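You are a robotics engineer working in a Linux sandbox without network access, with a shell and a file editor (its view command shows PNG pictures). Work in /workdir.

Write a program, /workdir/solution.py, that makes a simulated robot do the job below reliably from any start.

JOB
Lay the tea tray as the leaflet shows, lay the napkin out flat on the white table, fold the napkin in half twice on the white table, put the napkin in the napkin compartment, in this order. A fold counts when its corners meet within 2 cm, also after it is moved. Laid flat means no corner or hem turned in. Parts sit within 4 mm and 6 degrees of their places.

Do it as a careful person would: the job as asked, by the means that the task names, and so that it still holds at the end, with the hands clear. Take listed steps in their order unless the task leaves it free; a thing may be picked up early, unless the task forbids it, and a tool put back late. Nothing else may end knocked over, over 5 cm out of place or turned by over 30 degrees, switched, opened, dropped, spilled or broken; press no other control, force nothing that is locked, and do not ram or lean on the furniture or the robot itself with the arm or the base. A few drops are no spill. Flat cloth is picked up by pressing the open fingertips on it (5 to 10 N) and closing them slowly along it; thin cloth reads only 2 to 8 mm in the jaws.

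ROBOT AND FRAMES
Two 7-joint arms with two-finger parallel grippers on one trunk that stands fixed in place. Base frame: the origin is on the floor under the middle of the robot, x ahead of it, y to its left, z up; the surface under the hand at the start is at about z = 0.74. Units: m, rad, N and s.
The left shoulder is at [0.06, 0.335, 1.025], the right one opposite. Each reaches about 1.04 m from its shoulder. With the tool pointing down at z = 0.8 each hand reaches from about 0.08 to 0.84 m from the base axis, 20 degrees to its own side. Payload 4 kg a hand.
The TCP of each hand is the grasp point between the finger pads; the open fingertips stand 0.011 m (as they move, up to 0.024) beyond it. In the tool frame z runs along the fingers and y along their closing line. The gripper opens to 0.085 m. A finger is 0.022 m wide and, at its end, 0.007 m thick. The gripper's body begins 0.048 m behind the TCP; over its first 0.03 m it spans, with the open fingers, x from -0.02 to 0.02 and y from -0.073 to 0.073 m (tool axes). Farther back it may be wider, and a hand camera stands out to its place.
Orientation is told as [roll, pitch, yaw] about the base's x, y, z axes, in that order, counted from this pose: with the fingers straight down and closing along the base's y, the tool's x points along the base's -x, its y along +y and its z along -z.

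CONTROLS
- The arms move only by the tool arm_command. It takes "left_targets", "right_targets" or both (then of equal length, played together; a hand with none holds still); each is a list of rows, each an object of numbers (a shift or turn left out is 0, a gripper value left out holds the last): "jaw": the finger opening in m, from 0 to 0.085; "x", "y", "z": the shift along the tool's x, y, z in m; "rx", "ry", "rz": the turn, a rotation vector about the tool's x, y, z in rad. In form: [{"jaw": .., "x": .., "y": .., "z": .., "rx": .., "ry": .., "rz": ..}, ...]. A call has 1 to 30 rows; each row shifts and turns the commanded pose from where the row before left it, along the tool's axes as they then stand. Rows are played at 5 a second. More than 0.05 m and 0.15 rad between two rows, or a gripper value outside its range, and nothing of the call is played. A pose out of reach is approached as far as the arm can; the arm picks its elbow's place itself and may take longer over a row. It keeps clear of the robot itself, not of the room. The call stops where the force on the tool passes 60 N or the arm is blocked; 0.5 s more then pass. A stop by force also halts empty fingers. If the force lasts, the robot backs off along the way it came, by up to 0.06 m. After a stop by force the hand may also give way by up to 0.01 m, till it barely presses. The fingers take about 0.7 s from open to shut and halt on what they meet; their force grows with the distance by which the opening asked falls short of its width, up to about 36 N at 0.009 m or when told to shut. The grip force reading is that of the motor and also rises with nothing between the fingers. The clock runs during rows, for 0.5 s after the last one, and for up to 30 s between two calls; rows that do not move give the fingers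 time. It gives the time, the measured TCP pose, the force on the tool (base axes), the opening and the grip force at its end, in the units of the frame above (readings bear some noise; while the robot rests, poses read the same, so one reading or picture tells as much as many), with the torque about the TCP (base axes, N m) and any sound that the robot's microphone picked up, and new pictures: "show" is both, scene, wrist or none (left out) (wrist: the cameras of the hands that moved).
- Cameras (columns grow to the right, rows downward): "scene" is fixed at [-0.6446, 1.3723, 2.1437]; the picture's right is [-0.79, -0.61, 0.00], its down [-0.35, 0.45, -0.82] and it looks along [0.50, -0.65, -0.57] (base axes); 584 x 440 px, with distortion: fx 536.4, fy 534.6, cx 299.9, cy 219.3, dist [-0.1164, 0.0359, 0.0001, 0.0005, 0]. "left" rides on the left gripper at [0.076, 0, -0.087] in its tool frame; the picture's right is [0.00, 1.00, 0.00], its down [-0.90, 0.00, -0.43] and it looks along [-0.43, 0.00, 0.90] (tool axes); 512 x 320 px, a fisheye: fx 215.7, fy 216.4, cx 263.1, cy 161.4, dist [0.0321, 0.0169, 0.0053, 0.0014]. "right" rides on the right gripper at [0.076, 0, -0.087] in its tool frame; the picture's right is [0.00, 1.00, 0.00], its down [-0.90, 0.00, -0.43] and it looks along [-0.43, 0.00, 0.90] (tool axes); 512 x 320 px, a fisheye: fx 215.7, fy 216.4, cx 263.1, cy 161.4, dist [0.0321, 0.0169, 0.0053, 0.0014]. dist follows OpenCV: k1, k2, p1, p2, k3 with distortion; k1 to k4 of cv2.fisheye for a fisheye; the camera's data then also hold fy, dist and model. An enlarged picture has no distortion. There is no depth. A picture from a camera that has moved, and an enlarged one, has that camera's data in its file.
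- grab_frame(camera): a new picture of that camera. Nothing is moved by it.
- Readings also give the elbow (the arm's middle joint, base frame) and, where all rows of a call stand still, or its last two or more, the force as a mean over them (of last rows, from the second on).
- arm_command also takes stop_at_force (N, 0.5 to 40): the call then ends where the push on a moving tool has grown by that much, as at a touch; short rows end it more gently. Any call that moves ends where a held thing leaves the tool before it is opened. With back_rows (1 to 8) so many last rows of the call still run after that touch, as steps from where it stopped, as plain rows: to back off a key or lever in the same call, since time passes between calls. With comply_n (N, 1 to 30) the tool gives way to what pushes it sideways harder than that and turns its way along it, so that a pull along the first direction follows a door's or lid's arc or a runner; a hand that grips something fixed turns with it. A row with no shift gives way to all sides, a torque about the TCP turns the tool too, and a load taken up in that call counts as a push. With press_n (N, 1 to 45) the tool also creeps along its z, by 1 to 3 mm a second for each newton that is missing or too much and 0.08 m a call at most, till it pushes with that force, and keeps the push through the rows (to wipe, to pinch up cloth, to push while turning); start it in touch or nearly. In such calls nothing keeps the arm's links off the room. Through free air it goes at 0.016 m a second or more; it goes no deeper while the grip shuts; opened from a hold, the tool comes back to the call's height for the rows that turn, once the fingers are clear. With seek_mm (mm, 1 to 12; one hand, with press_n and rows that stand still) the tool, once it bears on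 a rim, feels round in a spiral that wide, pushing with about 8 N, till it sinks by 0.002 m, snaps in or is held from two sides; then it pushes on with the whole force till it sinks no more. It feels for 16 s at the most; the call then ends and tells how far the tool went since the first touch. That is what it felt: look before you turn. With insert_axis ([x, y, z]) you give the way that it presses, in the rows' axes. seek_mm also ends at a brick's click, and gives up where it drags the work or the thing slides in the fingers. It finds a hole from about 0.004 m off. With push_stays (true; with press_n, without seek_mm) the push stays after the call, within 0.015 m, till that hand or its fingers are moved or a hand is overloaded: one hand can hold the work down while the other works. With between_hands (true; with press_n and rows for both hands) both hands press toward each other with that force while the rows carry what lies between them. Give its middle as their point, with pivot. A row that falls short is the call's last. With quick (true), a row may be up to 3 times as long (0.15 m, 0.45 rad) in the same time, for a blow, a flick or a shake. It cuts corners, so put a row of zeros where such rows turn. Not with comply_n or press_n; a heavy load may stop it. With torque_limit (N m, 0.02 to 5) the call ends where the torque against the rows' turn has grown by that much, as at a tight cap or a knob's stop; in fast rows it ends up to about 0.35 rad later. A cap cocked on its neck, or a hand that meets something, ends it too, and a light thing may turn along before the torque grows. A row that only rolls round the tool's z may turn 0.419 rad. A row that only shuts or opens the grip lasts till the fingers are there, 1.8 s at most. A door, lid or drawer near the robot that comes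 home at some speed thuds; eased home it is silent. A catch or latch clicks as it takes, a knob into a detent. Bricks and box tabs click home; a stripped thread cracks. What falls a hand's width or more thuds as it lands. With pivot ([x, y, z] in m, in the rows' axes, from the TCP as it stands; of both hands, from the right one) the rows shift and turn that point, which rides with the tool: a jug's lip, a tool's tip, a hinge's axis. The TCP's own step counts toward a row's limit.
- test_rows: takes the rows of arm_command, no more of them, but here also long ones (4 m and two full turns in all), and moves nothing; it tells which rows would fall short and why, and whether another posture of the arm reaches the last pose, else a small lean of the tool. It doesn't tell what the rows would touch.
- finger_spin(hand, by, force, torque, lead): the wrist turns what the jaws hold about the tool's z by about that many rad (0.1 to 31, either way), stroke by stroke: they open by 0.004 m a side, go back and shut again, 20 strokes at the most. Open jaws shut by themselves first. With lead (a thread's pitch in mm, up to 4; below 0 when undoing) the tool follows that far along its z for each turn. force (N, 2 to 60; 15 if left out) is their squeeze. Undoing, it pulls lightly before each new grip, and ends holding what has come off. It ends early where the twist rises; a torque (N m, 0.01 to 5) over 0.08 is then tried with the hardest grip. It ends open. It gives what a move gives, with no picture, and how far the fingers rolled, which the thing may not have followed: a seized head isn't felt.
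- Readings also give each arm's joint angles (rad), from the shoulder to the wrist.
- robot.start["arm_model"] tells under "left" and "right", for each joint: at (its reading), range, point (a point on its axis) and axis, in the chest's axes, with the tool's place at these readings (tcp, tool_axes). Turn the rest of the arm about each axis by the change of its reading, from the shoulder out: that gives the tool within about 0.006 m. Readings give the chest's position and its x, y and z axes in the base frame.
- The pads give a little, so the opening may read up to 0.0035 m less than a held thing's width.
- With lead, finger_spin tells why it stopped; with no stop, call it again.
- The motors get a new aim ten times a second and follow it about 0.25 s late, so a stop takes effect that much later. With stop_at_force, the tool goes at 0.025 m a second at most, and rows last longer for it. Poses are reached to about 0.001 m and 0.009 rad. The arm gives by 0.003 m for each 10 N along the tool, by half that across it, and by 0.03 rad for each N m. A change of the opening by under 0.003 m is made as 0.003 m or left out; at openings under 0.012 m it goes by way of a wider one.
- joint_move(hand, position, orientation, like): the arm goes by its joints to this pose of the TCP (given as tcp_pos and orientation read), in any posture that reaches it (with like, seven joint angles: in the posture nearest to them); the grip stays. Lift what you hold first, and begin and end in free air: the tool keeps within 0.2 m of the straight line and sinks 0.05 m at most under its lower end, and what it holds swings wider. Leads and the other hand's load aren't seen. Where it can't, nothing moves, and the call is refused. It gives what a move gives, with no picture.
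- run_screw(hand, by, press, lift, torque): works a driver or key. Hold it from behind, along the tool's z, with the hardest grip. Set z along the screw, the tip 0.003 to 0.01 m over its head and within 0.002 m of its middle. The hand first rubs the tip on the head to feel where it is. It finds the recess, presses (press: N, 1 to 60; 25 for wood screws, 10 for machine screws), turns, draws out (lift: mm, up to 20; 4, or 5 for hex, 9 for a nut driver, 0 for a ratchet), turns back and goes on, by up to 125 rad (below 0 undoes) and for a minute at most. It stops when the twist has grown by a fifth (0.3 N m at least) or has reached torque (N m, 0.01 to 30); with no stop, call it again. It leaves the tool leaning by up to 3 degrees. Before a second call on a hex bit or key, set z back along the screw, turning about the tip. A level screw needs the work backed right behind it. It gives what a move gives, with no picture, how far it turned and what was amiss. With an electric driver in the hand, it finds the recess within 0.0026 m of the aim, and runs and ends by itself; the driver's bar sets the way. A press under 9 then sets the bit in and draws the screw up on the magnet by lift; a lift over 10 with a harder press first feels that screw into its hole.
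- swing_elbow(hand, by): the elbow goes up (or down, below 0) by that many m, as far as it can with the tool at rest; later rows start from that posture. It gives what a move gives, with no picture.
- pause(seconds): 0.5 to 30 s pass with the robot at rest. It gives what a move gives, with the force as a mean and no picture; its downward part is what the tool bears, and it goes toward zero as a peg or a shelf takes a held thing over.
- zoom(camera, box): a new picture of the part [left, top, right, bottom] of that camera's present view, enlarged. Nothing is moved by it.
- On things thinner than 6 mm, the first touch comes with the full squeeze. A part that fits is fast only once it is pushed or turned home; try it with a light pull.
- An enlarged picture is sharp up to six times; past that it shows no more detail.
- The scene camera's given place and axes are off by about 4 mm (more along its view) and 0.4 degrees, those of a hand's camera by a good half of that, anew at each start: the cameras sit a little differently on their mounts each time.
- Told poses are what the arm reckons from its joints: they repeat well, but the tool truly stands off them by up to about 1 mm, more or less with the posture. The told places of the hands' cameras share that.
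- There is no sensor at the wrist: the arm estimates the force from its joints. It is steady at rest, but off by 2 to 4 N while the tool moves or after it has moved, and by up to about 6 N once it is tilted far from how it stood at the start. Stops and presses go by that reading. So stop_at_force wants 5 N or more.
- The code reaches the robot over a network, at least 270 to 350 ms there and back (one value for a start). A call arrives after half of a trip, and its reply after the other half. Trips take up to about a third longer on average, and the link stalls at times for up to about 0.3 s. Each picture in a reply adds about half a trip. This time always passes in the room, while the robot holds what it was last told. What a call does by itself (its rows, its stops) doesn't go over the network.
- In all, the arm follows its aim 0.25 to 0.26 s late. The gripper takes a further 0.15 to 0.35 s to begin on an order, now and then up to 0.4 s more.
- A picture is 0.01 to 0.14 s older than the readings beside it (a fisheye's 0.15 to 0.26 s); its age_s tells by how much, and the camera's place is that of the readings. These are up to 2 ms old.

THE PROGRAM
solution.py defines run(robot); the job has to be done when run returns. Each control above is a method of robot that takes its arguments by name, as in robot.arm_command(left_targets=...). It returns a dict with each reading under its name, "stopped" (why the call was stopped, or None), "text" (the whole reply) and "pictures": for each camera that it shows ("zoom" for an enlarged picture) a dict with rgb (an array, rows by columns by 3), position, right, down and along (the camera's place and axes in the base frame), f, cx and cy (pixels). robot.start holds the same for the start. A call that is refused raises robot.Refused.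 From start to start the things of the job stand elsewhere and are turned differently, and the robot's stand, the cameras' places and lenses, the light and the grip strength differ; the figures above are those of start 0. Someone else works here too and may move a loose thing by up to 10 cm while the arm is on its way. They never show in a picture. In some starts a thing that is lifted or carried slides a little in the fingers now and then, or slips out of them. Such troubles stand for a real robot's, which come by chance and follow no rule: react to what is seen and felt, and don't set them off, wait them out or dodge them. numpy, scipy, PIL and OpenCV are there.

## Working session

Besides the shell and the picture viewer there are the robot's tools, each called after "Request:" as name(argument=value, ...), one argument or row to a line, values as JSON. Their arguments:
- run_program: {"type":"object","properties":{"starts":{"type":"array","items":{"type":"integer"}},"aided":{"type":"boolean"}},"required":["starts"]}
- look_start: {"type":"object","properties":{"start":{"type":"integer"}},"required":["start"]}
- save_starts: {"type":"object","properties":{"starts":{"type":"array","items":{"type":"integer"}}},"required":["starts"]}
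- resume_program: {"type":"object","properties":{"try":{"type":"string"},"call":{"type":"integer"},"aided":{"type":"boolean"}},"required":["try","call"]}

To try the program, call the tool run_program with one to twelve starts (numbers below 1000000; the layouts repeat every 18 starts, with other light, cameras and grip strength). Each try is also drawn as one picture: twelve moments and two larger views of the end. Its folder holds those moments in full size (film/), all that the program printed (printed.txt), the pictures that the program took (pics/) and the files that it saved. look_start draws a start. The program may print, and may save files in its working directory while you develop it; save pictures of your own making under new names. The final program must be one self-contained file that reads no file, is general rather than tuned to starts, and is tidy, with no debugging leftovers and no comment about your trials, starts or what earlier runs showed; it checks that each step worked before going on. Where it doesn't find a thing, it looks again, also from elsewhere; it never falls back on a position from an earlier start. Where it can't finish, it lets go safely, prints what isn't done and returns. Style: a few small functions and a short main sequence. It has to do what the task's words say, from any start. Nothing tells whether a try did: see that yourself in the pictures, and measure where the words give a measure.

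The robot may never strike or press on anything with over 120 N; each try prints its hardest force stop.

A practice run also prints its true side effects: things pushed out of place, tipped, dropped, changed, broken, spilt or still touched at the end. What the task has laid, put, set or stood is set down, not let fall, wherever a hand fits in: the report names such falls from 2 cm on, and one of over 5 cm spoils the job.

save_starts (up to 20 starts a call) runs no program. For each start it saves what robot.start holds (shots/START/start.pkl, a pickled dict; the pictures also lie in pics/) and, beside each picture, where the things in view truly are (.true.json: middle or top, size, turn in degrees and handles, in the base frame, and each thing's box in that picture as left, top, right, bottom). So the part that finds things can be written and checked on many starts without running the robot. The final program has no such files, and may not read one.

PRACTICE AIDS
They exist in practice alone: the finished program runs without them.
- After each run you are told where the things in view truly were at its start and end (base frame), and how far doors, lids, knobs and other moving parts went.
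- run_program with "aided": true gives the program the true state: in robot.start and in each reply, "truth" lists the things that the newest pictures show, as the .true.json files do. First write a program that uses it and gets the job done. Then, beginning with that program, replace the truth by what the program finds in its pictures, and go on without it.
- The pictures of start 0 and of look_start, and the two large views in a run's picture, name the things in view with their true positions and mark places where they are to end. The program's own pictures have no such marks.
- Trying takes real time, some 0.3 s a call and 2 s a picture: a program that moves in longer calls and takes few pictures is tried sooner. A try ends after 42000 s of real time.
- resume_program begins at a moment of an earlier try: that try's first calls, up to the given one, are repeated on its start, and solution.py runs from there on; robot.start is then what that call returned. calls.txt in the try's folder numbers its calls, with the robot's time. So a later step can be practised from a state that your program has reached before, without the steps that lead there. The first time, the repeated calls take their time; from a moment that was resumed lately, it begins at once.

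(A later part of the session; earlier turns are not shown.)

```bash
cd /workdir && cat src/core.py
```

```text
from collections import namedtuple
from itertools import permutations

import cv2
import numpy as np
from scipy.optimize import least_squares
from scipy.spatial.transform import Rotation

HANDS = ("left", "right")
SIDE = {"left": 1, "right": -1}
SHOULDER = {h: np.array([0.06, 0.335 * SIDE[h], 1.025]) for h in HANDS}
WRIST = 0.31                  # from the TCP to the wrist centre
NEAR, REACH = 0.27, 0.715     # from the shoulder to the wrist centre
TIPS = 0.024                  # from the TCP to the shut fingertips
CAMERA = np.array([0.076, 0, -0.087])
DOWN = np.diag([-1.0, 1.0, -1.0])
POSTURE = [0.1, 0.1, 0.0, 1.5, 0.0, 1.5, 1.5]
TABLE_Z = 0.74
X, Y = np.eye(2)

# Balls (x, y, z, radius in tool axes) that stand for the hand, its camera and the wrist.
HAND_BALLS = np.array([
    [0, 0.02, -0.005, 0.02], [0, -0.02, -0.005, 0.02], [0, 0.04, -0.06, 0.027], [0, -0.04, -0.06, 0.027],
    [0, 0, -0.11, 0.045], [0, 0, -0.18, 0.048], [0, 0, -0.25, 0.05], [0, 0, -0.31, 0.065],
    [0.076, 0, -0.095, 0.028], [0.06, 0.025, -0.17, 0.03], [0.06, -0.025, -0.17, 0.03], [-0.05, 0, -0.11, 0.025]])

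# tilt is a level vector: the way the fingers lean, as long as the angle.
Pose = namedtuple("Pose", "p yaw tilt jaw", defaults=(np.zeros(2), None))


class Setback(Exception):
    """A step did not work; the caller looks again and starts it anew."""


class OutOfReach(Setback):
    """No hand pose was found for a step; nothing has moved."""


# ---------------------------------------------------------------- geometry

def norm(v):
    return np.linalg.norm(v, axis=-1)


def unit(v):
    return np.asarray(v, float) / (norm(v) + 1e-12)


def heading(v):
    return float(np.arctan2(v[1], v[0]))


def toward(angle):
    return np.array([np.cos(angle), np.sin(angle)])


def wrap(a, middle=0.0, period=2 * np.pi):
    return (a - middle + period / 2) % period - period / 2 + middle


def at(xy, z):
    return np.array([xy[0], xy[1], z])


def shifted(pose, xy=(0, 0), dz=0.0):
    return pose._replace(p=pose.p + at(xy, dz))


def raised(pose, dz):
    return shifted(pose, dz=dz)


def axes(pose):
    lean = Rotation.from_rotvec([pose.tilt[1], -pose.tilt[0], 0.0])
    return (lean * Rotation.from_euler("z", pose.yaw)).as_matrix() @ DOWN


def posed(p, R, yaw):
    """The pose with these axes, its yaw counted near a given one."""
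    pose = Pose(p, 0.0, unit(R[:2, 2]) * np.arctan2(norm(R[:2, 2]), -R[2, 2]))
    return pose._replace(yaw=wrap(-heading((axes(pose).T @ R)[:, 0]), yaw))


def fingertips(pose):
    return pose.p + TIPS * axes(pose)[:, 2]


def leaned(pose, lean):
    """The pose turned about its shut fingertips, so that the fingers lean that much more."""
    R = Rotation.from_rotvec([lean[1], -lean[0], 0.0]).as_matrix() @ axes(pose)
    return posed(fingertips(pose) - TIPS * R[:, 2], R, pose.yaw)._replace(jaw=pose.jaw)


def opened(pose, jaw):
    """The pose with the fingers opened; if one of them lies lower, it stays where it is."""
    R = axes(pose)
    return pose._replace(p=pose.p + R[:, 1] * np.clip(2 * R[2, 1], -1, 1) * jaw / 2 + R[:, 2] * 1.5 * jaw ** 2, jaw=jaw)


def arm_span(hand, pose):
    """From the shoulder to the wrist centre."""
    return pose.p - WRIST * axes(pose)[:, 2] - SHOULDER[hand]


def mid_yaw(hand, pose):
    """The yaw at which the wrist is in the middle of its range."""
    return heading(arm_span(hand, pose)) + np.pi * SIDE[hand]


def in_reach(hand, pose):
    """The pose, leaned as far as the arm needs to get there."""
    out = unit((pose.p - SHOULDER[hand])[:2])
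    while norm(pose.tilt) < 1.3:
        span = norm(arm_span(hand, pose))
        if NEAR <= span <= REACH:
            break
        pose = pose._replace(tilt=pose.tilt + 0.004 * np.sign(span - NEAR) * out)
    return pose


def blend(a, b, s):
    return Pose(*(u + s * (v - u) for u, v in zip(a[:3], b[:3])), b.jaw)


def fingertips_on(xy, z, yaw, pitch, jaw=0.0):
    """The pose that has the lowest edge of the fingertips at a height, the fingers pitched about their closing line."""
    pose = Pose(np.zeros(3), yaw, pitch * toward(yaw))
    return pose._replace(p=at(xy, z + 0.011 * abs(np.sin(pitch))) - (TIPS - 1.5 * jaw ** 2) * axes(pose)[:, 2])


def row_between(a, b):
    R = axes(a)
    step = (*(R.T @ (b.p - a.p)), *Rotation.from_matrix(R.T @ axes(b)).as_rotvec())
    row = dict(zip(("x", "y", "z", "rx", "ry", "rz"), map(float, step)))
    return row if b.jaw is None else {**row, "jaw": float(b.jaw)}


def hand_balls(pose):
    return pose.p + HAND_BALLS[:, :3] @ axes(pose).T


def hand_gap(a, b):
    return (norm(hand_balls(a)[:, None] - hand_balls(b)) - HAND_BALLS[:, 3] - HAND_BALLS[:, 3, None]).min()


# ---------------------------------------------------------------- pictures

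def project(pic, points):
    """The pixels at which a hand camera's picture shows these points."""
    rays = (points - pic["position"]) @ np.array([pic["right"], pic["down"], pic["along"]]).T
    if pic.get("model") == "fisheye":
        r = norm(rays[..., :2]) + 1e-12
        t = np.arctan2(r, rays[..., 2])
        scale = t * (1 + sum(k * t ** (2 * i + 2) for i, k in enumerate(pic["dist"]))) / r
    else:
        scale = 1 / np.maximum(rays[..., 2], 1e-6)
    return rays[..., :2] * scale[..., None] * [pic["f"], pic.get("fy", pic["f"])] + [pic["cx"], pic["cy"]]


def remounted(pic, mount):
    """The picture, its camera shifted by mount[:3] and turned by mount[3:] in its own axes."""
    R = np.array([pic["right"], pic["down"], pic["along"]]).T
    turned = R @ Rotation.from_rotvec(mount[3:]).as_matrix()
    return {**pic, "position": pic["position"] + R @ mount[:3], **dict(zip(("right", "down", "along"), turned.T))}


class Plan:
    """A picture redrawn as a map of a level plane: rows run along x, columns along y."""

    def __init__(self, pic, centre, half, z, res=0.001):
        steps = np.arange(-round(half / res), round(half / res) + 1) * res
        self.res = res
        self.xy = np.stack(np.meshgrid(centre[0] + steps, centre[1] + steps, indexing="ij"), -1)
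        pixels = project(pic, np.dstack([self.xy, np.full(self.xy.shape[:2], z)]))
        self.rgb = cv2.remap(pic["rgb"], pixels.astype(np.float32), None, cv2.INTER_LINEAR).astype(np.float32)

    def colours(self):
        """The map's colours as parts of the white table's."""
        rgb = cv2.GaussianBlur(self.rgb, (0, 0), 0.7)
        grey = rgb[(rgb.min(2) > 0.72 * rgb.max(2)) & (rgb.sum(2) > 150)]
        return rgb / (np.median(grey, 0) if len(grey) else 255.0)


class Shape:
    """The outline of the largest patch that a mask marks in a map."""

    def __init__(self, plan, mask, name):
        mask = cv2.morphologyEx(mask.astype(np.uint8), cv2.MORPH_OPEN, np.ones((3, 3), np.uint8))
        mask = cv2.morphologyEx(mask, cv2.MORPH_CLOSE, cv2.getStructuringElement(cv2.MORPH_ELLIPSE, (13, 13)))
        contour = max(cv2.findContours(mask, cv2.RETR_EXTERNAL, cv2.CHAIN_APPROX_NONE)[0], key=cv2.contourArea, default=None)
        if contour is None or cv2.contourArea(contour) * plan.res ** 2 < 0.002:
            raise Setback(f"the {name} is not in view")
        self.inside = plan.xy[cv2.drawContours(0 * mask, [contour], -1, 1, -1) > 0]
        self.outline = plan.xy[contour[:, 0, 1], contour[:, 0, 0]]
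        self.centre = self.inside.mean(0)
        self.cell = plan.res ** 2
        self.area = len(self.inside) * self.cell

    def corners(self):
        """Where the lines along the four sides meet, in order round the shape."""
        corners = cv2.boxPoints(cv2.minAreaRect(self.outline.astype(np.float32))).astype(float)
        for _ in range(2):
            lines = []
            for a, b in zip(corners, np.roll(corners, -1, 0)):
                way = unit(b - a)
                across = np.array([-way[1], way[0]])
                s, t = (self.outline - a) @ way, (self.outline - a) @ across
                on_side = (abs(t) < 0.03) & (s > 0.02) & (s < norm(b - a) - 0.02)
                slope, shift = np.polyfit(s[on_side], t[on_side], 1) if on_side.sum() > 20 else (0, 0)
                lines.append((across - slope * way, (across - slope * way) @ a + shift))
            corners = np.array([np.linalg.solve([m[0], n[0]], [m[1], n[1]]) for m, n in zip(lines[-1:] + lines, lines)])
        return corners

    def misfit(self, width, length):
        """How far the outline is from a rectangle of this size: at its corners, along its sides and in its size."""
        corners = self.corners()
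        sides = norm(corners - np.roll(corners, 1, 0))
        quad = corners.astype(np.float32)
        return (max(norm(self.outline - c).min() for c in corners),
                max(abs(cv2.pointPolygonTest(quad, tuple(p), True)) for p in self.outline[::5]),
                abs(np.sort(sides) - [width, width, length, length]).max())

    def middle_line(self, way):
        """The middles of the two opposite sides that lie most nearly along way from each other, the leading one first."""
        corners = self.corners()
        middles = (corners + np.roll(corners, 1, 0)) / 2
        k = np.argmax([unit(m - corners.mean(0)) @ way for m in middles])
        return middles[k], middles[k - 2]


# ---------------------------------------------------------------- the robot

class Rig:
    """Moves the hands through poses and takes their pictures."""

    def __init__(self, robot):
        self.robot = robot
        self.last = robot.start
        self.mount = {h: np.zeros(6) for h in HANDS}

    def pose(self, hand):
        R = Rotation.from_euler("xyz", self.last[hand + "_orientation"]).as_matrix() @ DOWN
        pose = posed(np.array(self.last[hand + "_tcp_pos"], float), R, 0.0)
        return pose._replace(yaw=wrap(pose.yaw, mid_yaw(hand, pose) - SIDE[hand] * self.last[hand + "_joint angles"][6]))

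    def width(self, hand):
        return self.last[hand + "_gripper_width"]

    def settle(self, leeway=0.0):
        """Bring the arms into their usual posture, elbows up and wrists unwound, unless they are that near it."""
        for hand in ("right", "left"):
            s = SIDE[hand]
            if abs(np.array(self.last[hand + "_joint angles"]) - POSTURE)[1:6].max() >= leeway:
                try:
                    self.last = self.robot.joint_move(hand=hand, position=[0.41, 0.30 * s, 1.10], orientation=[0.0, 0.0, s * np.pi / 2], like=POSTURE)
                except self.robot.Refused as refusal:
                    print("Settling the arms:", refusal)

    def rows(self, ways, step):
        """Rows that take the hands through their ways of poses, in step with each other."""
        now = {h: self.pose(h) for h in ways}
        rows = {h: [] for h in ways}
        for goals in zip(*ways.values()):
            goals = {h: in_reach(h, g) for h, g in zip(ways, goals)}
            count = int(max(norm(g.p - now[h].p) / step for h, g in goals.items())) + 1
            while True:
                stops = {h: [now[h]] + [in_reach(h, blend(now[h], g, (k + 1) / count)) for k in range(count)] for h, g in goals.items()}
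                new = {h: [row_between(a, b) for a, b in zip(s, s[1:])] for h, s in stops.items()}
                turn = max(max(norm([r["rx"], r["ry"], r["rz"]]) for n in new.values() for r in n),
                           max(abs(g.yaw - now[h].yaw) / count for h, g in goals.items()))
                if turn < 0.145 or count > 90:
                    break
                count = max(count + 1, int(count * turn / 0.145))
            for h in ways:
                rows[h] += new[h]
            now = goals
        return rows

    def play(self, rows, **options):
        """Play rows; tells why they were stopped, if they were."""
        for i in range(0, max(map(len, rows.values())), 30):
            self.last = self.robot.arm_command(**{h + "_targets": r[i:i + 30] for h, r in rows.items()}, **options)
            if self.last["stopped"]:
                break
        return self.last["stopped"]

    def attempt(self, ways, step=0.047, **options):
        return self.play(self.rows(ways, step), **options)

    def move(self, ways, step=0.047):
        """Go all the way, or raise a Setback."""
        stopped = self.attempt(ways, step)
        if stopped:
            raise Setback(stopped)
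        for hand, way in ways.items():
            if norm(self.pose(hand).p - way[-1].p) > 0.02:
                raise Setback(f"the {hand} hand did not get to its place")

    def go(self, hand, *way, step=0.047):
        self.move({hand: way}, step)

    def look(self, hand, centre, half):
        """An enlarged picture of what lies within half of a point."""
        pose = self.pose(hand)
        R = axes(pose)
        lens = dict(position=pose.p + R @ CAMERA, right=R[:, 1], down=R @ [-0.902, 0, -0.431], along=R @ [-0.431, 0, 0.902],
                    f=215.7, cx=263.1, cy=161.4, model="fisheye", dist=[0.0321, 0.0169, 0.0053, 0.0014])
        pixels = project(lens, centre + half * np.array([at(toward(a), 0) for a in np.arange(16) * np.pi / 8]))
        box = np.clip([*pixels.min(0), *pixels.max(0)], 0, [512, 320, 512, 320])
        reply = self.robot.zoom(camera=hand, box=[int(b) for b in box])
        return remounted(reply["pictures"]["zoom"], self.mount[hand])

    def calibrate(self, hand, centre, half, shape):
        """Work out how the camera sits on the hand from three views of a thing with four corners; tells these, the near right one first."""
        pictures, seen = [], []
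        for quarters, height in ((3, 0.34), (2, 0.42), (1, 0.34)):
            self.go(hand, viewpoint(hand, centre, height, SIDE[hand] * quarters * np.pi / 2))
            self.mount[hand] = np.zeros(6)
            pictures.append(self.look(hand, centre, half))
            corners = shape(Plan(pictures[-1], centre, half, centre[2])).corners()
            seen.append(corners[np.argsort([wrap(heading(c - centre[:2])) for c in corners])])

        def pixels(pic, corners):
            return project(pic, np.c_[corners.reshape(4, 2), np.full(4, centre[2])]).ravel()

        def errors(v):
            return np.concatenate([150 * v[:6]] + [pixels(remounted(p, v[:6]), v[6:]) - pixels(p, c) for p, c in zip(pictures, seen)])

        best = least_squares(errors, np.r_[np.zeros(6), seen[1].ravel()], loss="soft_l1").x
        self.mount[hand] = best[:6]
        return best[6:].reshape(4, 2)


def viewpoint(hand, xy, height, yaw=None):
    """The pose that holds the camera over a point, with the open fingers as far out of the way as the arm's reach allows."""
    out = unit(xy[:2] - SHOULDER[hand][:2])
    yaw = heading(out) + np.pi * SIDE[hand] if yaw is None else yaw
    for lean in np.arange(0, 1.0, 0.02):
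        pose = Pose(np.zeros(3), yaw, lean * out - 0.17 * toward(yaw), 0.085)
        pose = pose._replace(p=at(xy, TABLE_Z + height) - axes(pose) @ CAMERA)
        if norm(arm_span(hand, pose)) < REACH:
            break
    return pose
```

```bash
cd /workdir && cat src/cloth.py
```

```text
# ---------------------------------------------------------------- seeing the napkin

NAPKIN = 0.274                # the length of a hem
STRIPE = 0.0048               # the width of the check's white stripes

Tip = namedtuple("Tip", "xy inward angle")
Hem = namedtuple("Hem", "left right inward")


class Cloth(Shape):
    """The napkin's outline in a map of the table."""

    def __init__(self, plan):
        r, g, b = plan.colours().transpose(2, 0, 1)
        super().__init__(plan, (b < 0.83 * r) & (g - b > 0.58 * (r - b)) & (g - b < 0.9 * (r - b)) & (r > 0.25), "napkin")
        self.plan, self.whiteness = plan, b / (r + 1e-6)
        self.share = self.area / NAPKIN ** 2

    def tip_at(self, xy, radius=0.03):
        near = self.inside[norm(self.inside - xy) < radius]
        return Tip(xy, unit(near.mean(0) - xy), 2 * len(near) * self.cell / radius ** 2)

    def tips(self):
        """The outline's outer bends, the sharpest first."""
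        hull = cv2.convexHull(self.outline.astype(np.float32))[:, 0].astype(float)
        tips = []
        for tip in sorted(map(self.tip_at, hull), key=lambda t: t.angle):
            if all(norm(tip.xy - t.xy) > (0.04 if t.angle < 1.8 else 0.02) for t in tips):
                tips.append(tip)
        return tips

    def tip_far_from(self, xy):
        return self.tip_at(self.outline[np.argmax(norm(self.outline - xy))])

    def hems(self):
        """Pairs of tips that may have a hem between them, each with how unlike a whole hem they look."""
        hems = []
        for a, b in permutations([t for t in self.tips() if 0.6 < t.angle < 2.6], 2):
            along, length = unit(a.xy - b.xy), norm(a.xy - b.xy)
            inward = np.array([along[1], -along[0]])
            inward *= np.sign((self.centre - a.xy) @ inward)
            beyond = -((self.outline - a.xy) @ inward).min()
            if 0.2 < length < 0.31 and beyond < 0.025 and -0.5 < heading(along) < 2.4:
                hems.append((abs(a.angle - 1.57) + abs(b.angle - 1.57) + abs(length - NAPKIN) / 0.04 + beyond / 0.03, Hem(a.xy, b.xy, inward)))
        return hems

    def is_flat(self):
        return all(np.less(self.misfit(NAPKIN, NAPKIN), [0.007, 0.009, 0.012]))

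    def dog_ear(self):
        """If all that is amiss is a short corner: where it belongs, the way inward from there, and how short it is."""
        corners = self.corners()
        gaps = [norm(self.outline - c).min() for c in corners]
        if 0.007 <= max(gaps) < 0.045 and self.misfit(NAPKIN, NAPKIN)[2] < 0.014 and self.share > 0.88:
            corner = corners[np.argmax(gaps)]
            return corner, unit(corners.mean(0) - corner), max(gaps)

    def middle_row(self, way, inset):
        """Two points on the thread that halves the napkin, just inside its edges and the one along way first.
        That thread runs beside the middle stripe, on the side of the longer half."""
        ends = self.middle_line(way)
        along = unit(ends[0] - ends[1])
        across = np.array([-along[1], along[0]])
        offsets, stripes, halves = np.linspace(-0.016, 0.016, 65), [], []
        for xy in (ends[0] - inset * along, ends[1] + inset * along):
            patch = xy + offsets[:, None, None] * across + 1.25 * offsets[16:-16, None] * along
            cells = np.round((patch - self.plan.xy[0, 0]) / self.plan.res).astype(int).clip(0, len(self.whiteness) - 1)
            profile = np.convolve(np.median(self.whiteness[cells[..., 0], cells[..., 1]], 1), np.hanning(15), "same")
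            stripes.append(xy + offsets[np.argmax(profile)] * across)
            reach = (self.inside[abs((self.inside - xy) @ along) < 0.005] - stripes[-1]) @ across
            halves.append([reach.max(initial=0), -reach.min(initial=0)])
        halves = np.max(halves, 0)
        shift = np.clip(halves.max() - NAPKIN / 2, -STRIPE / 2, STRIPE / 2) * np.sign(halves[0] - halves[1])
        return [xy + shift * across for xy in stripes]

    def overhang(self, way):
        """For layers that run along way from a crease: how far the longest reaches past half a hem, the point where it does, and the layers' way."""
        corners = self.corners()
        a, b = corners[np.argsort(corners @ way)[:2]]
        out = unit([(a - b)[1], (b - a)[0]])
        out *= np.sign(out @ way)
        reach = (self.outline - a) @ out
        return reach.max() - NAPKIN / 2, self.outline[np.argmax(reach)], out


# ---------------------------------------------------------------- handling the napkin

ONE_LAYER, TWO_LAYERS, ALL_LAYERS = 0.0011, 0.0026, 0.004   # the least that the jaws read on them
STILL = {"z": 1e-4}

# A place to touch: the heading of the closing line, the turn or the slide that is to follow, and how far the closing line may be off.
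Spot = namedtuple("Spot", "xy closing turn slide leeway", defaults=(0.0, np.zeros(2), 0.3))


def tip_spot(tip, inward, deeper):
    """Where to pinch a tip so that both fingers press on it; it is to be turned until it points inward."""
    inset = np.clip(0.026 / np.tan(min(tip.angle, 2.5) / 2), 0.026, 0.04) + deeper
    return Spot(tip.xy + inset * tip.inward, heading(tip.inward) + np.pi / 2, wrap(heading(inward) - heading(tip.inward)))


def slope(length, last=0.012):
    """The way (how far before its end, how high) on which hanging cloth is drawn onto the table."""
    return [(length + 0.08, length + 0.017), (length + 0.012, length - 0.008), (0.052, last + 0.02), (0, last)]


def comb(run, last=0.012):
    """The same from beyond the table's edge, which combs out what is turned under at the trailing hem."""
    return [(run - 0.08, 0.29), (run + 0.045, 0.29), (run + 0.045, 0.17), (run - 0.05, 0.11), (run - 0.15, 0.045), (0, last)]


class Hands:
    """The ways in which the two hands work on cloth."""

    def __init__(self, rig, tray):
        self.rig, self.tray = rig, tray
        self.tea_things = np.array([(*(tray + p.place), 0, 0, p.radius + 0.003, FLOOR_Z + p.seat + p.height) for p in PARTS])

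    def parked(self, hand):
        return Pose(np.array([0.42, 0.58 if hand == "left" else self.tray[1] - 0.08, 1.0]), SIDE[hand] * np.pi, jaw=0.085)

    def clear(self):
        """Take the empty hands up and aside."""
        rig = self.rig
        rig.attempt({h: [raised(rig.pose(h), max(0, TABLE_Z + 0.17 - rig.pose(h).p[2])), self.parked(h)] for h in HANDS})
        rig.settle(0.9)

    def room(self, pose):
        """How far a hand keeps from the leaflet behind and from the things on the tray."""
        balls, radii = hand_balls(pose), HAND_BALLS[:, 3]
        leaflet = 0.82 * (self.tray[0] + 0.18 - balls[:, 0]) + 0.57 * (balls[:, 2] - TABLE_Z)
        return min((leaflet - radii).min(), clearance(np.c_[balls, radii], self.tea_things))

    def grips(self, hand, spot, z, yaw=None):
        """The best poses in which a hand can touch a spot, each with a cost."""
        turns = [(wrap(spot.closing + np.pi / 2, 0, np.pi) + off * spot.leeway + k * np.pi, abs(off) * (spot.leeway > 0))
                 for off in np.linspace(-1, 1, 5 if spot.leeway else 1) for k in range(-2, 3)]
        grips = []
        for turn, off in turns if yaw is None else [(yaw, 0)]:
            for pitch in np.radians(np.arange(-40, 41, 4)):
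                pose = fingertips_on(spot.xy, z, turn, pitch)
                twist = abs(turn - mid_yaw(hand, pose)), abs(turn + spot.turn - mid_yaw(hand, pose))
                if (twist[0] < 2.8 or yaw is not None) and all(NEAR < norm(arm_span(hand, p)) < REACH and self.room(p) > 0.005 for p in (pose, shifted(pose, spot.slide))):
                    grips.append((0.5 * abs(pitch) + pitch ** 2 + off + 0.03 * twist[0] + 3 * max(0, twist[1] - 2.5), pose))
        if not grips:
            raise OutOfReach(f"the napkin is out of the {hand} hand's reach")
        return sorted(grips, key=lambda g: g[0])[:50]

    def choose_grips(self, spots, z, holder=None, yaws=None):
        options = {h: self.grips(h, s, z, yaws and yaws[h]) for h, s in spots.items()}
        if holder:
            options[holder] = [(0, self.rig.pose(holder))]
        if len(options) == 1:
            return {h: grips[0][1] for h, grips in options.items()}
        pairs = [(a[0] + b[0] + 40 * max(0, 0.02 - hand_gap(a[1], b[1])), a[1], b[1]) for a in options["left"] for b in options["right"]]
        best = dict(zip(HANDS, min(pairs, key=lambda p: p[0])[1:]))
        return {h: best[h] for h in spots}

    def touch(self, spots, z, jaw=0.0):
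        """Bring the fingertips to just over the spots."""
        grips = {h: raised(g, -1.5 * jaw ** 2)._replace(jaw=jaw) for h, g in self.choose_grips(spots, z).items()}
        self.rig.move({h: [raised(g, 0.08), raised(g, 0.015), g] for h, g in grips.items()})
        return grips

    def lift_off(self, hands, height=0.08):
        self.rig.attempt({h: [raised(self.rig.pose(h), height)] for h in hands})

    def pinch(self, spots, jaw=0.036, press=7, holder=None, z=TABLE_Z + 0.001):
        """Press the open fingertips on the spots and shut them slowly; tells the poses in which the hands are to carry."""
        rig = self.rig
        grips = self.choose_grips(spots, z, holder)
        places = {**{h: rig.pose(h) for h in HANDS if h == holder}, **grips}
        span = places["left"].p - places["right"].p if len(places) == 2 else np.zeros(3)
        rows, ways = {}, {}
        for hand, grip in grips.items():
            R = axes(grip)
            touch = grip._replace(p=grip.p + R[:, 2] * 1.3 * jaw ** 2, jaw=jaw)
            aside = SIDE[hand] * unit(span)[:2]
            ways[hand] = [shifted(touch, 0.05 * aside, 0.13), raised(touch, 0.05), raised(touch, 0.012), raised(touch, 0.001)]
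            give = -R[:2, 1] @ aside * jaw / 16
            rows[hand] = [STILL] * 6 + [{**STILL, "jaw": float(j), "y": float(give)} for j in np.linspace(jaw, 0, 9)[1:]] + [STILL] * 2
        rig.move(ways)
        rig.play(rows, press_n=press)
        self.lift_off(grips, 0.03)
        return {h: Pose(rig.pose(h).p, wrap(spots[h].closing + np.pi / 2, grips[h].yaw, np.pi) + spots[h].turn) for h in grips}

    def press_open(self, hands, way, jaw, slide):
        """Press the shut fingertips down and iron the cloth by opening them, while the hands slide along way."""
        rows = {}
        for hand in hands:
            along = float(axes(self.rig.pose(hand))[:2, 1] @ way)
            first = min(slide, jaw / 2)
            rows[hand] = ([STILL] * 5 + [{**STILL, "jaw": float(j), "y": along * first / 8} for j in np.linspace(0, jaw, 9)[1:]]
                          + [{**STILL, "y": along * (slide - first) / 4}] * 4)
        self.rig.play(rows, press_n=7.5)
        self.lift_off(hands)

    def check_hold(self, hands, least=ONE_LAYER):
        for hand in hands:
            if not least <= self.rig.width(hand) < 0.02:
                raise Setback(f"the {hand} hand has no proper hold of the napkin")

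    def span(self):
        return norm(fingertips(self.rig.pose("left")) - fingertips(self.rig.pose("right")))

    def side_by_side(self, carry, x, y_right):
        """End poses for both hands in a line along y, as far apart as they are now."""
        ys = {"right": y_right, "left": y_right + self.span() - 0.002}
        return {h: pose._replace(p=np.array([x, ys[h], 0])) for h, pose in carry.items()}

    def stretch(self, span):
        """Part the hands up to this span, or till the cloth is taut; tells by how much."""
        rig, before = self.rig, self.span()
        away = unit(rig.pose("left").p - rig.pose("right").p)[:2]
        if span > before + 0.005 and rig.attempt({"left": [shifted(rig.pose("left"), away * (span - before))]}, step=0.01, stop_at_force=5):
            rig.go("left", shifted(rig.pose("left"), -0.012 * away))
        self.check_hold(HANDS)
        return self.span() - before

    def hang(self, tops, lift):
        """Lift the cloth and take the hands to these poses; two keep their distance as they swing round."""
        starts = {h: raised(self.rig.pose(h), lift) for h in tops}
        ways = {h: [starts[h]] for h in tops}
        for s in (0.25, 0.5, 0.75) if len(tops) == 2 else ():
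            poses = {h: blend(starts[h], tops[h], s) for h in HANDS}
            chord = (fingertips(poses["left"]) - fingertips(poses["right"]))[:2]
            for h in HANDS:
                ways[h].append(shifted(poses[h], SIDE[h] * unit(chord) * (self.span() - 0.002 - norm(chord)) / 2))
        self.rig.move({h: ways[h] + [tops[h]] for h in tops})
        self.check_hold(tops)

    def drape(self, ends, way, descent, span=None, lean=0.0):
        """Hang the cloth from the hands and draw it onto the table, so that it trails taut behind their end poses.
        Fingers that lean back along it as they come down leave its layers equally long."""
        paths = {h: [leaned(end._replace(p=at(end.p[:2] - back * way, TABLE_Z + TIPS + up)), -np.clip((0.11 - up) / 0.0875, 0, 1) * lean * way) for back, up in descent]
                 for h, end in ends.items()}
        self.hang({h: path[0] for h, path in paths.items()}, descent[0][1] * (0.36 if len(ends) == 2 else 0.95))
        if span:
            gain = self.stretch(span)
            paths["left"] = [shifted(pose, gain * Y) for pose in paths["left"]]
        self.rig.move({h: path[1:] for h, path in paths.items()}, step=0.03)

    def let_go(self, hands, way=(0, 0)):
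        """Open the fingers and draw them off the cloth."""
        ways = {}
        for hand in hands:
            pose = opened(self.rig.pose(hand), 0.03)
            clear = pose._replace(p=pose.p - 0.035 * axes(pose)[:, 2] + at(0.008 * np.array(way), 0))
            ways[hand] = [pose, shifted(pose, 0.002 * np.array(way)), clear, raised(clear, 0.05)]
        self.rig.move(ways)


class Napkin(Hands):
    """Spreads, folds and stows the napkin, on the free table between the tray and the table's left end."""

    def __init__(self, rig, tray):
        super().__init__(rig, tray)
        self.edge = tray[0] - 0.2
        self.front, self.back = self.edge + 0.03, min(tray[0] + 0.15, 0.7)
        self.right = tray[1] + 0.18
        self.middle = np.array([self.back - NAPKIN / 2, self.right + NAPKIN / 2])
        self.compartment = tray - 0.06 * X
        self.last_hem = np.zeros(2)

    # ---- looking

    def see(self, hand, xy, half, z=TABLE_Z + 0.002):
        self.rig.go(hand, viewpoint(hand, xy, min(0.46, 0.1 + 1.4 * half), SIDE[hand] * np.pi))
        return Cloth(Plan(self.rig.look(hand, at(xy, z), half), xy, half * 1.1, z))

    def find(self):
        """Find the whole napkin, with both hands empty."""
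        self.clear()
        for xy in self.middle + np.array([[0, 0.05], [0, 0.3], [-0.05, -0.2]]):
            try:
                cloth = self.see("left", xy, 0.3)
                return cloth if abs(cloth.outline - xy).max() < 0.29 else self.see("left", cloth.centre, 0.3)
            except Setback as setback:
                print("Looking for the napkin:", setback)
        raise Setback("the napkin was not found")

    def recover(self):
        """Lay down whatever the hands still hold, well inside the table."""
        rig = self.rig
        holding = [h for h in HANDS if ONE_LAYER <= rig.width(h) < 0.02]
        for hand in HANDS:
            if hand not in holding:
                rig.attempt({hand: [raised(rig.pose(hand), 0.002)._replace(jaw=max(0.04, rig.width(hand)))]})
                rig.attempt({hand: [raised(rig.pose(hand), max(0, TABLE_Z + 0.17 - rig.pose(hand).p[2])), self.parked(hand)]})
        if holding:
            poses = {h: rig.pose(h) for h in holding}
            centre = np.mean([p.p for p in poses.values()], 0)
            if centre[2] > TABLE_Z + 0.08 or centre[1] < self.right - 0.02:
                shift = self.middle - centre[:2]
                rig.attempt({h: [raised(p, 0.03), shifted(p, shift, 0.03), shifted(p, shift + 0.05 * X, TABLE_Z + 0.045 - p.p[2])] for h, p in poses.items()})
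            rig.attempt({h: [rig.pose(h)._replace(jaw=0.04), raised(rig.pose(h), 0.1)] for h in holding})

    # ---- spreading

    def take_tip(self, hand, look, inward, holder=None, depths=(0.0, 0.012, 0.024), most=0.02):
        """Pinch the tip that look finds; after a miss, or a hold thicker than most, again and farther in."""
        for deeper in depths:
            carry = self.pinch({hand: tip_spot(look(), inward, deeper)}, holder=holder)
            if ONE_LAYER <= self.rig.width(hand) < most:
                return carry
            self.rig.go(hand, raised(self.rig.pose(hand), -0.02))
            self.let_go([hand])
        raise Setback(f"the {hand} hand could not take a corner")

    def untangle(self):
        """The tip that trails behind a hand is a corner, and behind a corner trails the opposite one. Laid down by
        these two the napkin is a triangle, whose apex shares a hem with either."""
        rig = self.rig
        end = np.array([np.clip(0.46, self.front + 0.09, self.back - 0.12), self.right + 0.4])

        def handiest():
            return min(self.find().tips(), key=lambda t: t.angle + 20 * max(0, self.right - t.xy[1], self.front - t.xy[0], t.xy[0] - self.back))

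        def trailing():
            return self.see("right", end - 0.26 * Y, 0.19).tip_far_from(end)

        def apex():
            return self.see("left", base + 0.1 * X, 0.2).tip_far_from(base - X)

        for last in (False, False, True):
            self.drape({"left": self.take_tip("left", handiest, -Y)["left"]._replace(p=at(end, 0))}, Y, slope(0.35))
            if last or norm(trailing().xy - end) > 0.315:
                break
            self.let_go(["left"], Y)
        carry = {"left": rig.pose("left")._replace(tilt=np.zeros(2)), **self.take_tip("right", trailing, Y, "left")}
        ends = self.side_by_side(carry, max(self.front + 0.02, 0.35), self.right + 0.02)
        self.drape(ends, -X, slope(0.175), 0.325)
        self.let_go(["left"], -X)
        base = (ends["left"].p + ends["right"].p)[:2] / 2
        carry = {"right": carry["right"]._replace(yaw=carry["right"].yaw + np.pi / 4)}
        carry.update(self.take_tip("left", apex, -X - Y, "right", (0.012, 0.034, 0.05), TWO_LAYERS))
        self.drape(self.side_by_side(carry, self.back, self.right + 0.027), X, comb(self.back - self.edge), 0.22)
        self.let_go(HANDS, X)
        self.last_hem = -X

    def lay_by(self, hem):
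        """Pinch both ends of a hem, lay the napkin out behind it the same side up, and iron the pinches open."""
        along = unit(hem.left - hem.right)
        across = np.array([along[1], -along[0]])
        way, span = -np.sign(hem.inward @ across) * X, NAPKIN - 0.03
        x = self.back - 0.04 if way[0] > 0 else self.edge + 0.072
        carry = self.pinch({h: Spot(xy - 0.015 * SIDE[h] * along + 0.027 * hem.inward, heading(across), -heading(across)) for h, xy in zip(HANDS, hem)})
        self.last_hem = -way
        self.check_hold(HANDS)
        spots = {h: Spot(end.p[:2], 0.0, slide=0.025 * way) for h, end in self.side_by_side(carry, x, self.right + 0.015).items()}
        ends = self.choose_grips(spots, TABLE_Z + 0.001, yaws={h: carry[h].yaw for h in HANDS})
        self.drape(ends, way, comb(x - self.edge, 0.022) if way[0] > 0 else slope(0.23, 0.022), span)
        poses = {h: self.rig.pose(h) for h in HANDS}
        self.rig.move({h: [shifted(p, -0.004 * way, -0.009), shifted(p, -0.016 * way, ends[h].p[2] - p.p[2])] for h, p in poses.items()}, step=0.008)
        self.press_open(HANDS, way, 0.036, 0.038)

    def lay_by_best_hem(self, cloth):
        """Lay the napkin out anew by the best hem in reach; tells whether there was one. The far hem and the right one let it be combed."""
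        def cost(flaw, hem):
            along = unit(hem.left - hem.right)
            uncombed = hem.inward @ [along[1], -along[0]] > 0
            return flaw + (hem.inward @ self.last_hem > 0.7) + (cloth.share > 0.85) * uncombed * (0.7 + 0.2 * hem.inward[0])

        for _, hem in sorted(cloth.hems(), key=lambda h: cost(*h)):
            try:
                self.lay_by(hem)
                return True
            except OutOfReach:
                self.recover()
        return False

    def turn_out(self, corner, inward, gap):
        """While one hand pins the napkin, brush a turned-in corner outward and crimp its crease the other way."""
        rig = self.rig
        hand, other = HANDS if inward[1] < 0 else HANDS[::-1]
        slide = -(gap + 0.035) * inward
        start = corner + gap * inward - slide
        grip = self.touch({hand: Spot(start, heading(inward), slide=slide), other: Spot(start + 0.13 * inward, 0.0, leeway=1.5)}, TABLE_Z + 0.0042, 0.024)[hand]
        rig.play({other: [STILL] * 5}, press_n=10, push_stays=True)
        rig.attempt({hand: [grip, shifted(grip, slide)]}, step=0.008)
        give = float(axes(grip)[:2, 1] @ inward) * -0.0015
        rig.play({hand: [STILL] * 5 + [{"jaw": jaw, "y": give} for jaw in (0.021, 0.018, 0.015, 0.012)] + [STILL] * 3}, press_n=7)
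        self.lift_off(HANDS)

    def spread(self):
        """Work on the napkin till it is seen to lie flat."""
        relaid, mended = 0, []
        for _ in range(SPREAD_TRIES):
            try:
                cloth = self.find()
                if cloth.is_flat():
                    return cloth
                ear = cloth.dog_ear()
                if ear and len(mended) < 4 and not any(norm(ear[0] - m[0]) < 0.08 and ear[2] > m[2] - 0.003 for m in mended):
                    mended.append(ear)
                    self.turn_out(*ear)
                    continue
                relaid, mended = relaid + 1 + (cloth.share < 0.7), []
                if relaid > 7 or cloth.share < 0.42 or not self.lay_by_best_hem(cloth):
                    relaid = 0
                    self.untangle()
            except Setback as setback:
                print("Spreading the napkin:", setback)
                self.recover()
        raise Setback("the napkin would not lie flat")

    # ---- folding

    def fold_once(self, cloth):
        """Pinch up both ends of the middle thread and lay the napkin down doubled behind it."""
        ends = cloth.middle_row(Y, 0.016)
        closing = heading(ends[0] - ends[1]) - np.pi / 2
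        carry = self.pinch({h: Spot(xy, closing, -closing, leeway=0) for h, xy in zip(HANDS, ends)}, jaw=0.04)
        self.check_hold(HANDS)
        self.drape(self.side_by_side(carry, np.clip(0.53, self.tray[0] - 0.03, self.tray[0] + 0.01), self.right + 0.016), X, slope(0.12))
        self.let_go(HANDS, X)
        strip = self.find()
        if strip.overhang(-X)[0] > 0.012 or abs(strip.share - 0.51) > 0.05:
            raise Setback("the corners do not meet after the first fold")
        return strip

    def fold_twice(self, strip):
        """The same across the doubled napkin; a wide, firm pinch takes both layers."""
        rig = self.rig
        ends = strip.middle_row(X, 0.018)
        along = unit(ends[0] - ends[1])
        self.pinch({h: Spot(xy, heading(along) + np.pi / 2, leeway=0) for h, xy in zip(HANDS, ends)}, jaw=0.056, press=VAR["press"])
        self.check_hold(HANDS)
        shift = (max(self.right + 0.083, 0.1) - strip.centre[1]) * Y
        descent = [(0.217, 0.135), (0.149, 0.11), (0.079, 0.04), (0.027, 0.02), (0.012, 0.011), (0, 0.006)]
        self.drape({h: shifted(rig.pose(h), shift - 0.001 * SIDE[h] * along) for h in HANDS}, -Y, descent, lean=0.85)
        self.let_go(HANDS, -Y)
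        return self.neaten(strip.centre + shift + 0.06 * Y, TABLE_Z)

    def iron(self, square, z):
        """Smooth the layers along the near edge, from the last crease toward the corners."""
        corners = square.corners()
        crease, free = corners[np.argmax(corners @ [-1, -1])], corners[np.argmax(corners @ [-1, 1])]
        way = unit(free - crease)
        self.touch({"right": Spot(crease + 0.04 * way + 0.015 * X, heading(way), slide=0.04 * way, leeway=0)}, z + 0.006)
        self.press_open(["right"], way, 0.08, 0.04)

    def nudge(self, square, way, z):
        """Push in the layers that stick out at the corners."""
        excess, _, out = square.overhang(way)
        corners = square.corners()
        free, side = corners[np.argmax(corners @ [-1, 1])], -X + Y - way
        edge = free - 0.013 * side + out * ((square.outline - free) @ out).max()
        grip = self.touch({"right": Spot(edge + 0.014 * out, heading(out), slide=-0.025 * out, leeway=0)}, z + 0.0015)["right"]
        self.rig.play({"right": [STILL] * 3 + [row_between(grip, shifted(grip, -(excess + 0.009) / 8 * out))] * 8}, press_n=3)
        self.rig.attempt({"right": [shifted(self.rig.pose("right"), 0.012 * out, up) for up in (0.004, 0.08)]})

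    def neaten(self, xy, z):
        """Bring the corners of the folded napkin together, and see that they meet."""
        self.clear()
        square = self.see("right", xy, 0.13, z + 0.005)
        self.iron(square, z)
        for _ in range(4):
            square = self.see("right", xy, 0.13, z + 0.005)
            way = max((Y, -X), key=lambda w: square.overhang(w)[0])
            if square.overhang(way)[0] < SNUG or square.overhang(way)[0] > 0.03:
                break
            self.nudge(square, way, z)
        else:
            square = self.see("right", xy, 0.13, z + 0.005)
        if max(square.overhang(w)[0] for w in (Y, -X)) > LOOSE or square.share < 0.22:
            print("the corners of the folded napkin do not meet")
        return square

    def stow(self, square):
        """Scoop up the last crease and slide the napkin over the tray's rim."""
        rig = self.rig
        crease, hem = square.middle_line(-Y)
        inward = unit(hem - crease)

        def scoop(xy, up, way=Y, lean=0.8):
            return leaned(Pose(at(xy, TABLE_Z + TIPS + up + 0.007 * np.sin(lean)), heading(way) - 1.5 * np.pi), lean * way)

        before, under = opened(scoop(crease - 0.015 * inward, 0.0005, inward), 0.03), scoop(crease + 0.012 * inward, 0.0005, inward)
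        if VAR["pin"]:
            pin = self.choose_grips({"left": Spot(crease + 0.08 * inward, 0.0)}, TABLE_Z + 0.005, yaws={"left": 1.5 * np.pi})["left"]._replace(jaw=0.03)
            rig.go("left", raised(pin, 0.08), raised(pin, 0.015), pin)
            rig.play({"left": [STILL] * 4}, press_n=6, push_stays=True)
        rig.go("right", raised(before, 0.08), raised(before, 0.01), before)
        rig.go("right", *[opened(under, jaw) for jaw in (0.03, 0.024, 0.018, 0.012, 0.006, 0.0, 0.0)], step=0.007)
        if VAR["pin"]:
            rig.go("left", raised(rig.pose("left"), 0.1), self.parked("left"))
        self.check_hold(["right"], ONE_LAYER)
        x, y = self.compartment
        rig.go("right", scoop(crease - 0.01 * Y, 0.02), scoop((x, y + 0.17), 0.024), scoop((x, y + 0.01), 0.024),
               scoop((x, y - 0.04), 0.01, lean=0.7), scoop((x, y - 0.055), 0.007, lean=0.7), step=0.015)
        self.check_hold(["right"], ONE_LAYER)
        self.let_go(["right"], -Y)
        square = self.neaten(self.compartment, FLOOR_Z)
        if (abs(square.outline - self.compartment) > [0.099, 0.112]).any():
            raise Setback("the napkin does not lie inside its compartment")


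SPREAD_TRIES = 9
SNUG, LOOSE = 0.009, 0.013
```

```bash
cd /workdir && cat src/hooks.py src/m4.py && cat lg.sh && ls runs | tail -5
```

```text
# ---- development hooks
import time, os, builtins
T0=time.time(); N=[0]; RIG=[None]
def log(*a):
    with open('log.txt','a') as f: builtins.print(*a,file=f)
def print(*a): log('PRINT',*a)
def tr(rig,name):
    t=[t for t in (getattr(rig,'reply',{}).get('truth') or rig.robot.start.get('truth') or []) if t['name']==name]
    return t[0] if t else None
def variant(n):
    for k in range(1000):
        try: os.mkdir(f'/workdir/tmp/var/{k}'); return k%n
        except FileExistsError: pass
def rep(rig,tag,hands=HANDS):
    r=rig.last
    log(tag,'t',r.get('time'),'real %.0f'%(time.time()-T0),*[f"| {h[0]} jaw {1000*r[h+'_gripper_width']:.1f} p {np.round(r[h+'_tcp_pos'],3).tolist()} yaw {np.degrees(rig.pose(h).yaw):.0f} tilt {np.degrees(norm(rig.pose(h).tilt)):.0f} F {np.round(r[h+'_contact_force']).astype(int).tolist()}" for h in hands])
def hook(cls,name,before=None,after=None):
    f=getattr(cls,name)
    def g(self,*a,**k):
        if before: before(self,*a,**k)
        r=f(self,*a,**k)
        if after: after(self,r,*a,**k)
        return r
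    setattr(cls,name,g)
hook(Rig,'__init__',after=lambda s,r,*a: RIG.__setitem__(0,s))
def _played(s,r,*a,**k):
    if r: log('  STOPPED',r[:110])
    for l in s.last['text'].split('\n'):
        if 'out of reach' in l: log('  REACH t',s.last['time'],l[:5],l[l.find('row'):][:160],s.last[l[:5].strip()+'_joint angles'] if l[:5].strip() in HANDS else '')
hook(Rig,'play',after=_played)
def corner_note(n):
    c=np.array(n['own_corners']); d=norm(c[:,None]-c[None])
    if d.max()<0.08:
        c=c[np.argsort(-c[:,2])]; e=np.round(1000*(c-c.mean(0))).astype(int)
        return 'SPREAD %.0f x %s y %s z %s'%(1000*d.max(),e[:,0].tolist(),e[:,1].tolist(),np.round(1000*(c[:,2]-TABLE_Z)).astype(int).tolist())
    if n['lies_open']>0.4 and np.sort(d,1)[:,1].max()<0.05:
        pr=[(i,j) if c[i,2]>c[j,2] else (j,i) for i in range(4) for j in range(i) if d[i,j]<0.05]
        return 'PAIRS %s'%[np.round(1000*(c[i]-c[j])).astype(int).tolist() for i,j in pr]
    return 'open %.2f hems %s z %s'%(n['lies_open'],np.round(1000*norm(c-np.roll(c,1,0))).astype(int).tolist(),np.round(1000*(c[:,2]-TABLE_Z)).astype(int).tolist())
def _cloth(s,r,plan):
    im=np.ascontiguousarray(np.clip(plan.colours()[...,::-1]*170,0,255).astype(np.uint8))
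    ij=lambda q:tuple(int(round(v)) for v in ((np.array(q[:2])-plan.xy[0,0])/plan.res)[::-1])
    for q in s.outline[::4]: cv2.circle(im,ij(q),0,(0,0,255))
    n=tr(RIG[0],'napkin')
    if n:
        for k,q in enumerate(n['own_corners']): cv2.circle(im,ij(q),4,(255,0,0),1); cv2.putText(im,str(k),tuple(np.add(ij(q),(5,0)).tolist()),0,0.5,(255,0,0))
    lo=np.maximum(np.array(ij(s.outline.min(0)))-30,0); hi=np.array(ij(s.outline.max(0)))+30
    cv2.imwrite(f'v{N[0]:02d}.png',im[lo[1]:hi[1],lo[0]:hi[0]])
    try:
        log('VIEW',N[0],'t',RIG[0].last.get('time'),'area %.2f'%s.share,'sides',np.round(1000*norm(s.corners()-np.roll(s.corners(),1,0))).astype(int).tolist(),'misfit',np.round(1000*np.array(s.misfit(NAPKIN,NAPKIN))).astype(int).tolist()[:2],
        'over %.0f %.0f'%(1000*s.overhang(-X)[0],1000*s.overhang(Y)[0]) if s.share<0.6 else '',corner_note(n) if n else '','top %.0f'%(1000*(n['top_z']-TABLE_Z)) if n else '')
    except Exception as e: log('VIEW',N[0],e)
    N[0]+=1
class _Spy:
    def __init__(s,robot): s.r=robot
    def __getattr__(s,k): return getattr(s.r,k)
    def zoom(s,**k):
        RIG[0].reply=s.r.zoom(**k); return RIG[0].reply
    def joint_move(s,**k):
        log('  settle',k['hand'],RIG[0].last[k['hand']+'_joint angles']); return s.r.joint_move(**k)
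hook(Rig,'__init__',after=lambda s,r,robot: setattr(s,'robot',_Spy(robot)))
if 'Cloth' in globals():
    hook(Cloth,'__init__',after=_cloth)
    hook(Hands,'stretch',after=lambda s,r,span: log('  stretch to %.3f got %.3f'%(span,s.span())))
    for _n in ('untangle','lay_by','turn_out','fold_once','fold_twice','stow','iron','nudge'): hook(Napkin,_n,before=lambda s,*a,_n=_n,**k: log('DO',_n,'real %.0f'%(time.time()-T0),*([np.round(a[0].inward,1).tolist()] if _n=='lay_by' else [])))
    hook(Hands,'pinch',after=lambda s,r,spots,**k: rep(s.rig,'  pinched',list(spots)))
    hook(Hands,'check_hold',before=lambda s,hands,*a: a and rep(s.rig,'  holds',list(hands)))
def peek3(rig,cam):
    rig.reply=rig.robot.grab_frame(camera=cam); n=tr(rig,'napkin')
    log('  corners-hand',np.round(1000*(np.array(n['own_corners'])-rig.pose(cam).p)).astype(int).tolist())
def peek(rig,tag,cam):
    rig.reply=rig.robot.grab_frame(camera=cam); n=tr(rig,'napkin'); log('  peek',tag,n and corner_note(n))
VAR={}; PEEK=[0]
def layers(rig,tag):
    if not PEEK[0]: return
    rig.reply=rig.robot.grab_frame(camera='right'); n=tr(rig,'napkin')
    cv2.imwrite(f'p{N[0]:02d}_{tag}.png',rig.reply['pictures']['right']['rgb'][...,::-1])
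    if not n: return
    c=np.array(n['own_corners'])
    if PEEK[0]==1:
        low=np.argsort(c[:,1]); lo,hi=sorted(low[:2],key=lambda i:c[i,2]),sorted(low[2:],key=lambda i:-c[i,2]); ORDER[:]=[*hi,*lo]; PEEK[0]=2
    d=np.round(1000*(c-fingertips(rig.pose('right')))).astype(int)[ORDER]
    log('  ',tag,'ABCD',ORDER,'x',d[:,0].tolist(),'y',d[:,1].tolist(),'z',d[:,2].tolist(),'spread %.0f'%(1000*norm(c[:,None]-c[None]).max()))
ORDER=[]
def _f2(s,*a):
    n=tr(s.rig,'napkin'); c=np.array(n['own_corners']); low=np.argsort(c[:,1]); o=list(n['own_corners'])
    top=TOP[:]; hi=sorted(low[2:],key=lambda i:i not in top); lo=sorted(low[:2],key=lambda i:i in top); ORDER[:]=[int(i) for i in (*hi,*lo)]; PEEK[0]=2
TOP=[]
def _f1(s,*a):
    c=np.array(tr(s.rig,'napkin')['own_corners']); TOP[:]=np.argsort(c[:,0])[:2].tolist(); PEEK[0]=0
if 'Cloth' in globals():
    hook(Napkin,'fold_once',before=_f1); hook(Napkin,'fold_twice',before=_f2)
    hook(Hands,'hang',before=lambda s,*a: layers(s.rig,'pinched'),after=lambda s,*a: layers(s.rig,'hung'))
    hook(Hands,'let_go',before=lambda s,*a: layers(s.rig,'laid'),after=lambda s,*a: layers(s.rig,'free'))
    hook(Hands,'check_hold',before=lambda s,hands,*a: a and layers(s.rig,'held'))
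def run(robot):
    rig = Rig(robot)
    tray=np.array(tr(rig,'white table')['top'][:2])-[0.14,0.2]
    v=variant(4); VAR.update(press=(12,16)[v%2],pin=v//2); log(VAR)
    rig.settle()
    nap=Napkin(rig,tray)
    try:
        cloth=nap.spread()
        log('FLAT')
        rig.calibrate('left',at(cloth.centre,TABLE_Z+0.002),0.2,Cloth)
        cloth=nap.find()
        strip=nap.fold_once(cloth)
        nap.stow(nap.fold_twice(strip))
        log('DONE')
    except Setback as e:
        log('SETBACK',e)
    rep(rig,'end')
#!/bin/bash
# lg.sh NNN : compact log of runs
for d in /workdir/runs/$1_*; do echo "== $(basename $d)"; grep -v "${2:-XXXX}" $d/log.txt | sed -e 's/, /,/g; s/ F \[[-0-9,]*\]//g' | sed -E "s/\(\('(open [0-9.]+)',\[\[0.*/\1/" | cut -c1-${3:-200}; grep -A8 Traceback $d/printed.txt 2>/dev/null; done
047_start3
048_start3
049_start3
050_start3
051_start3
```

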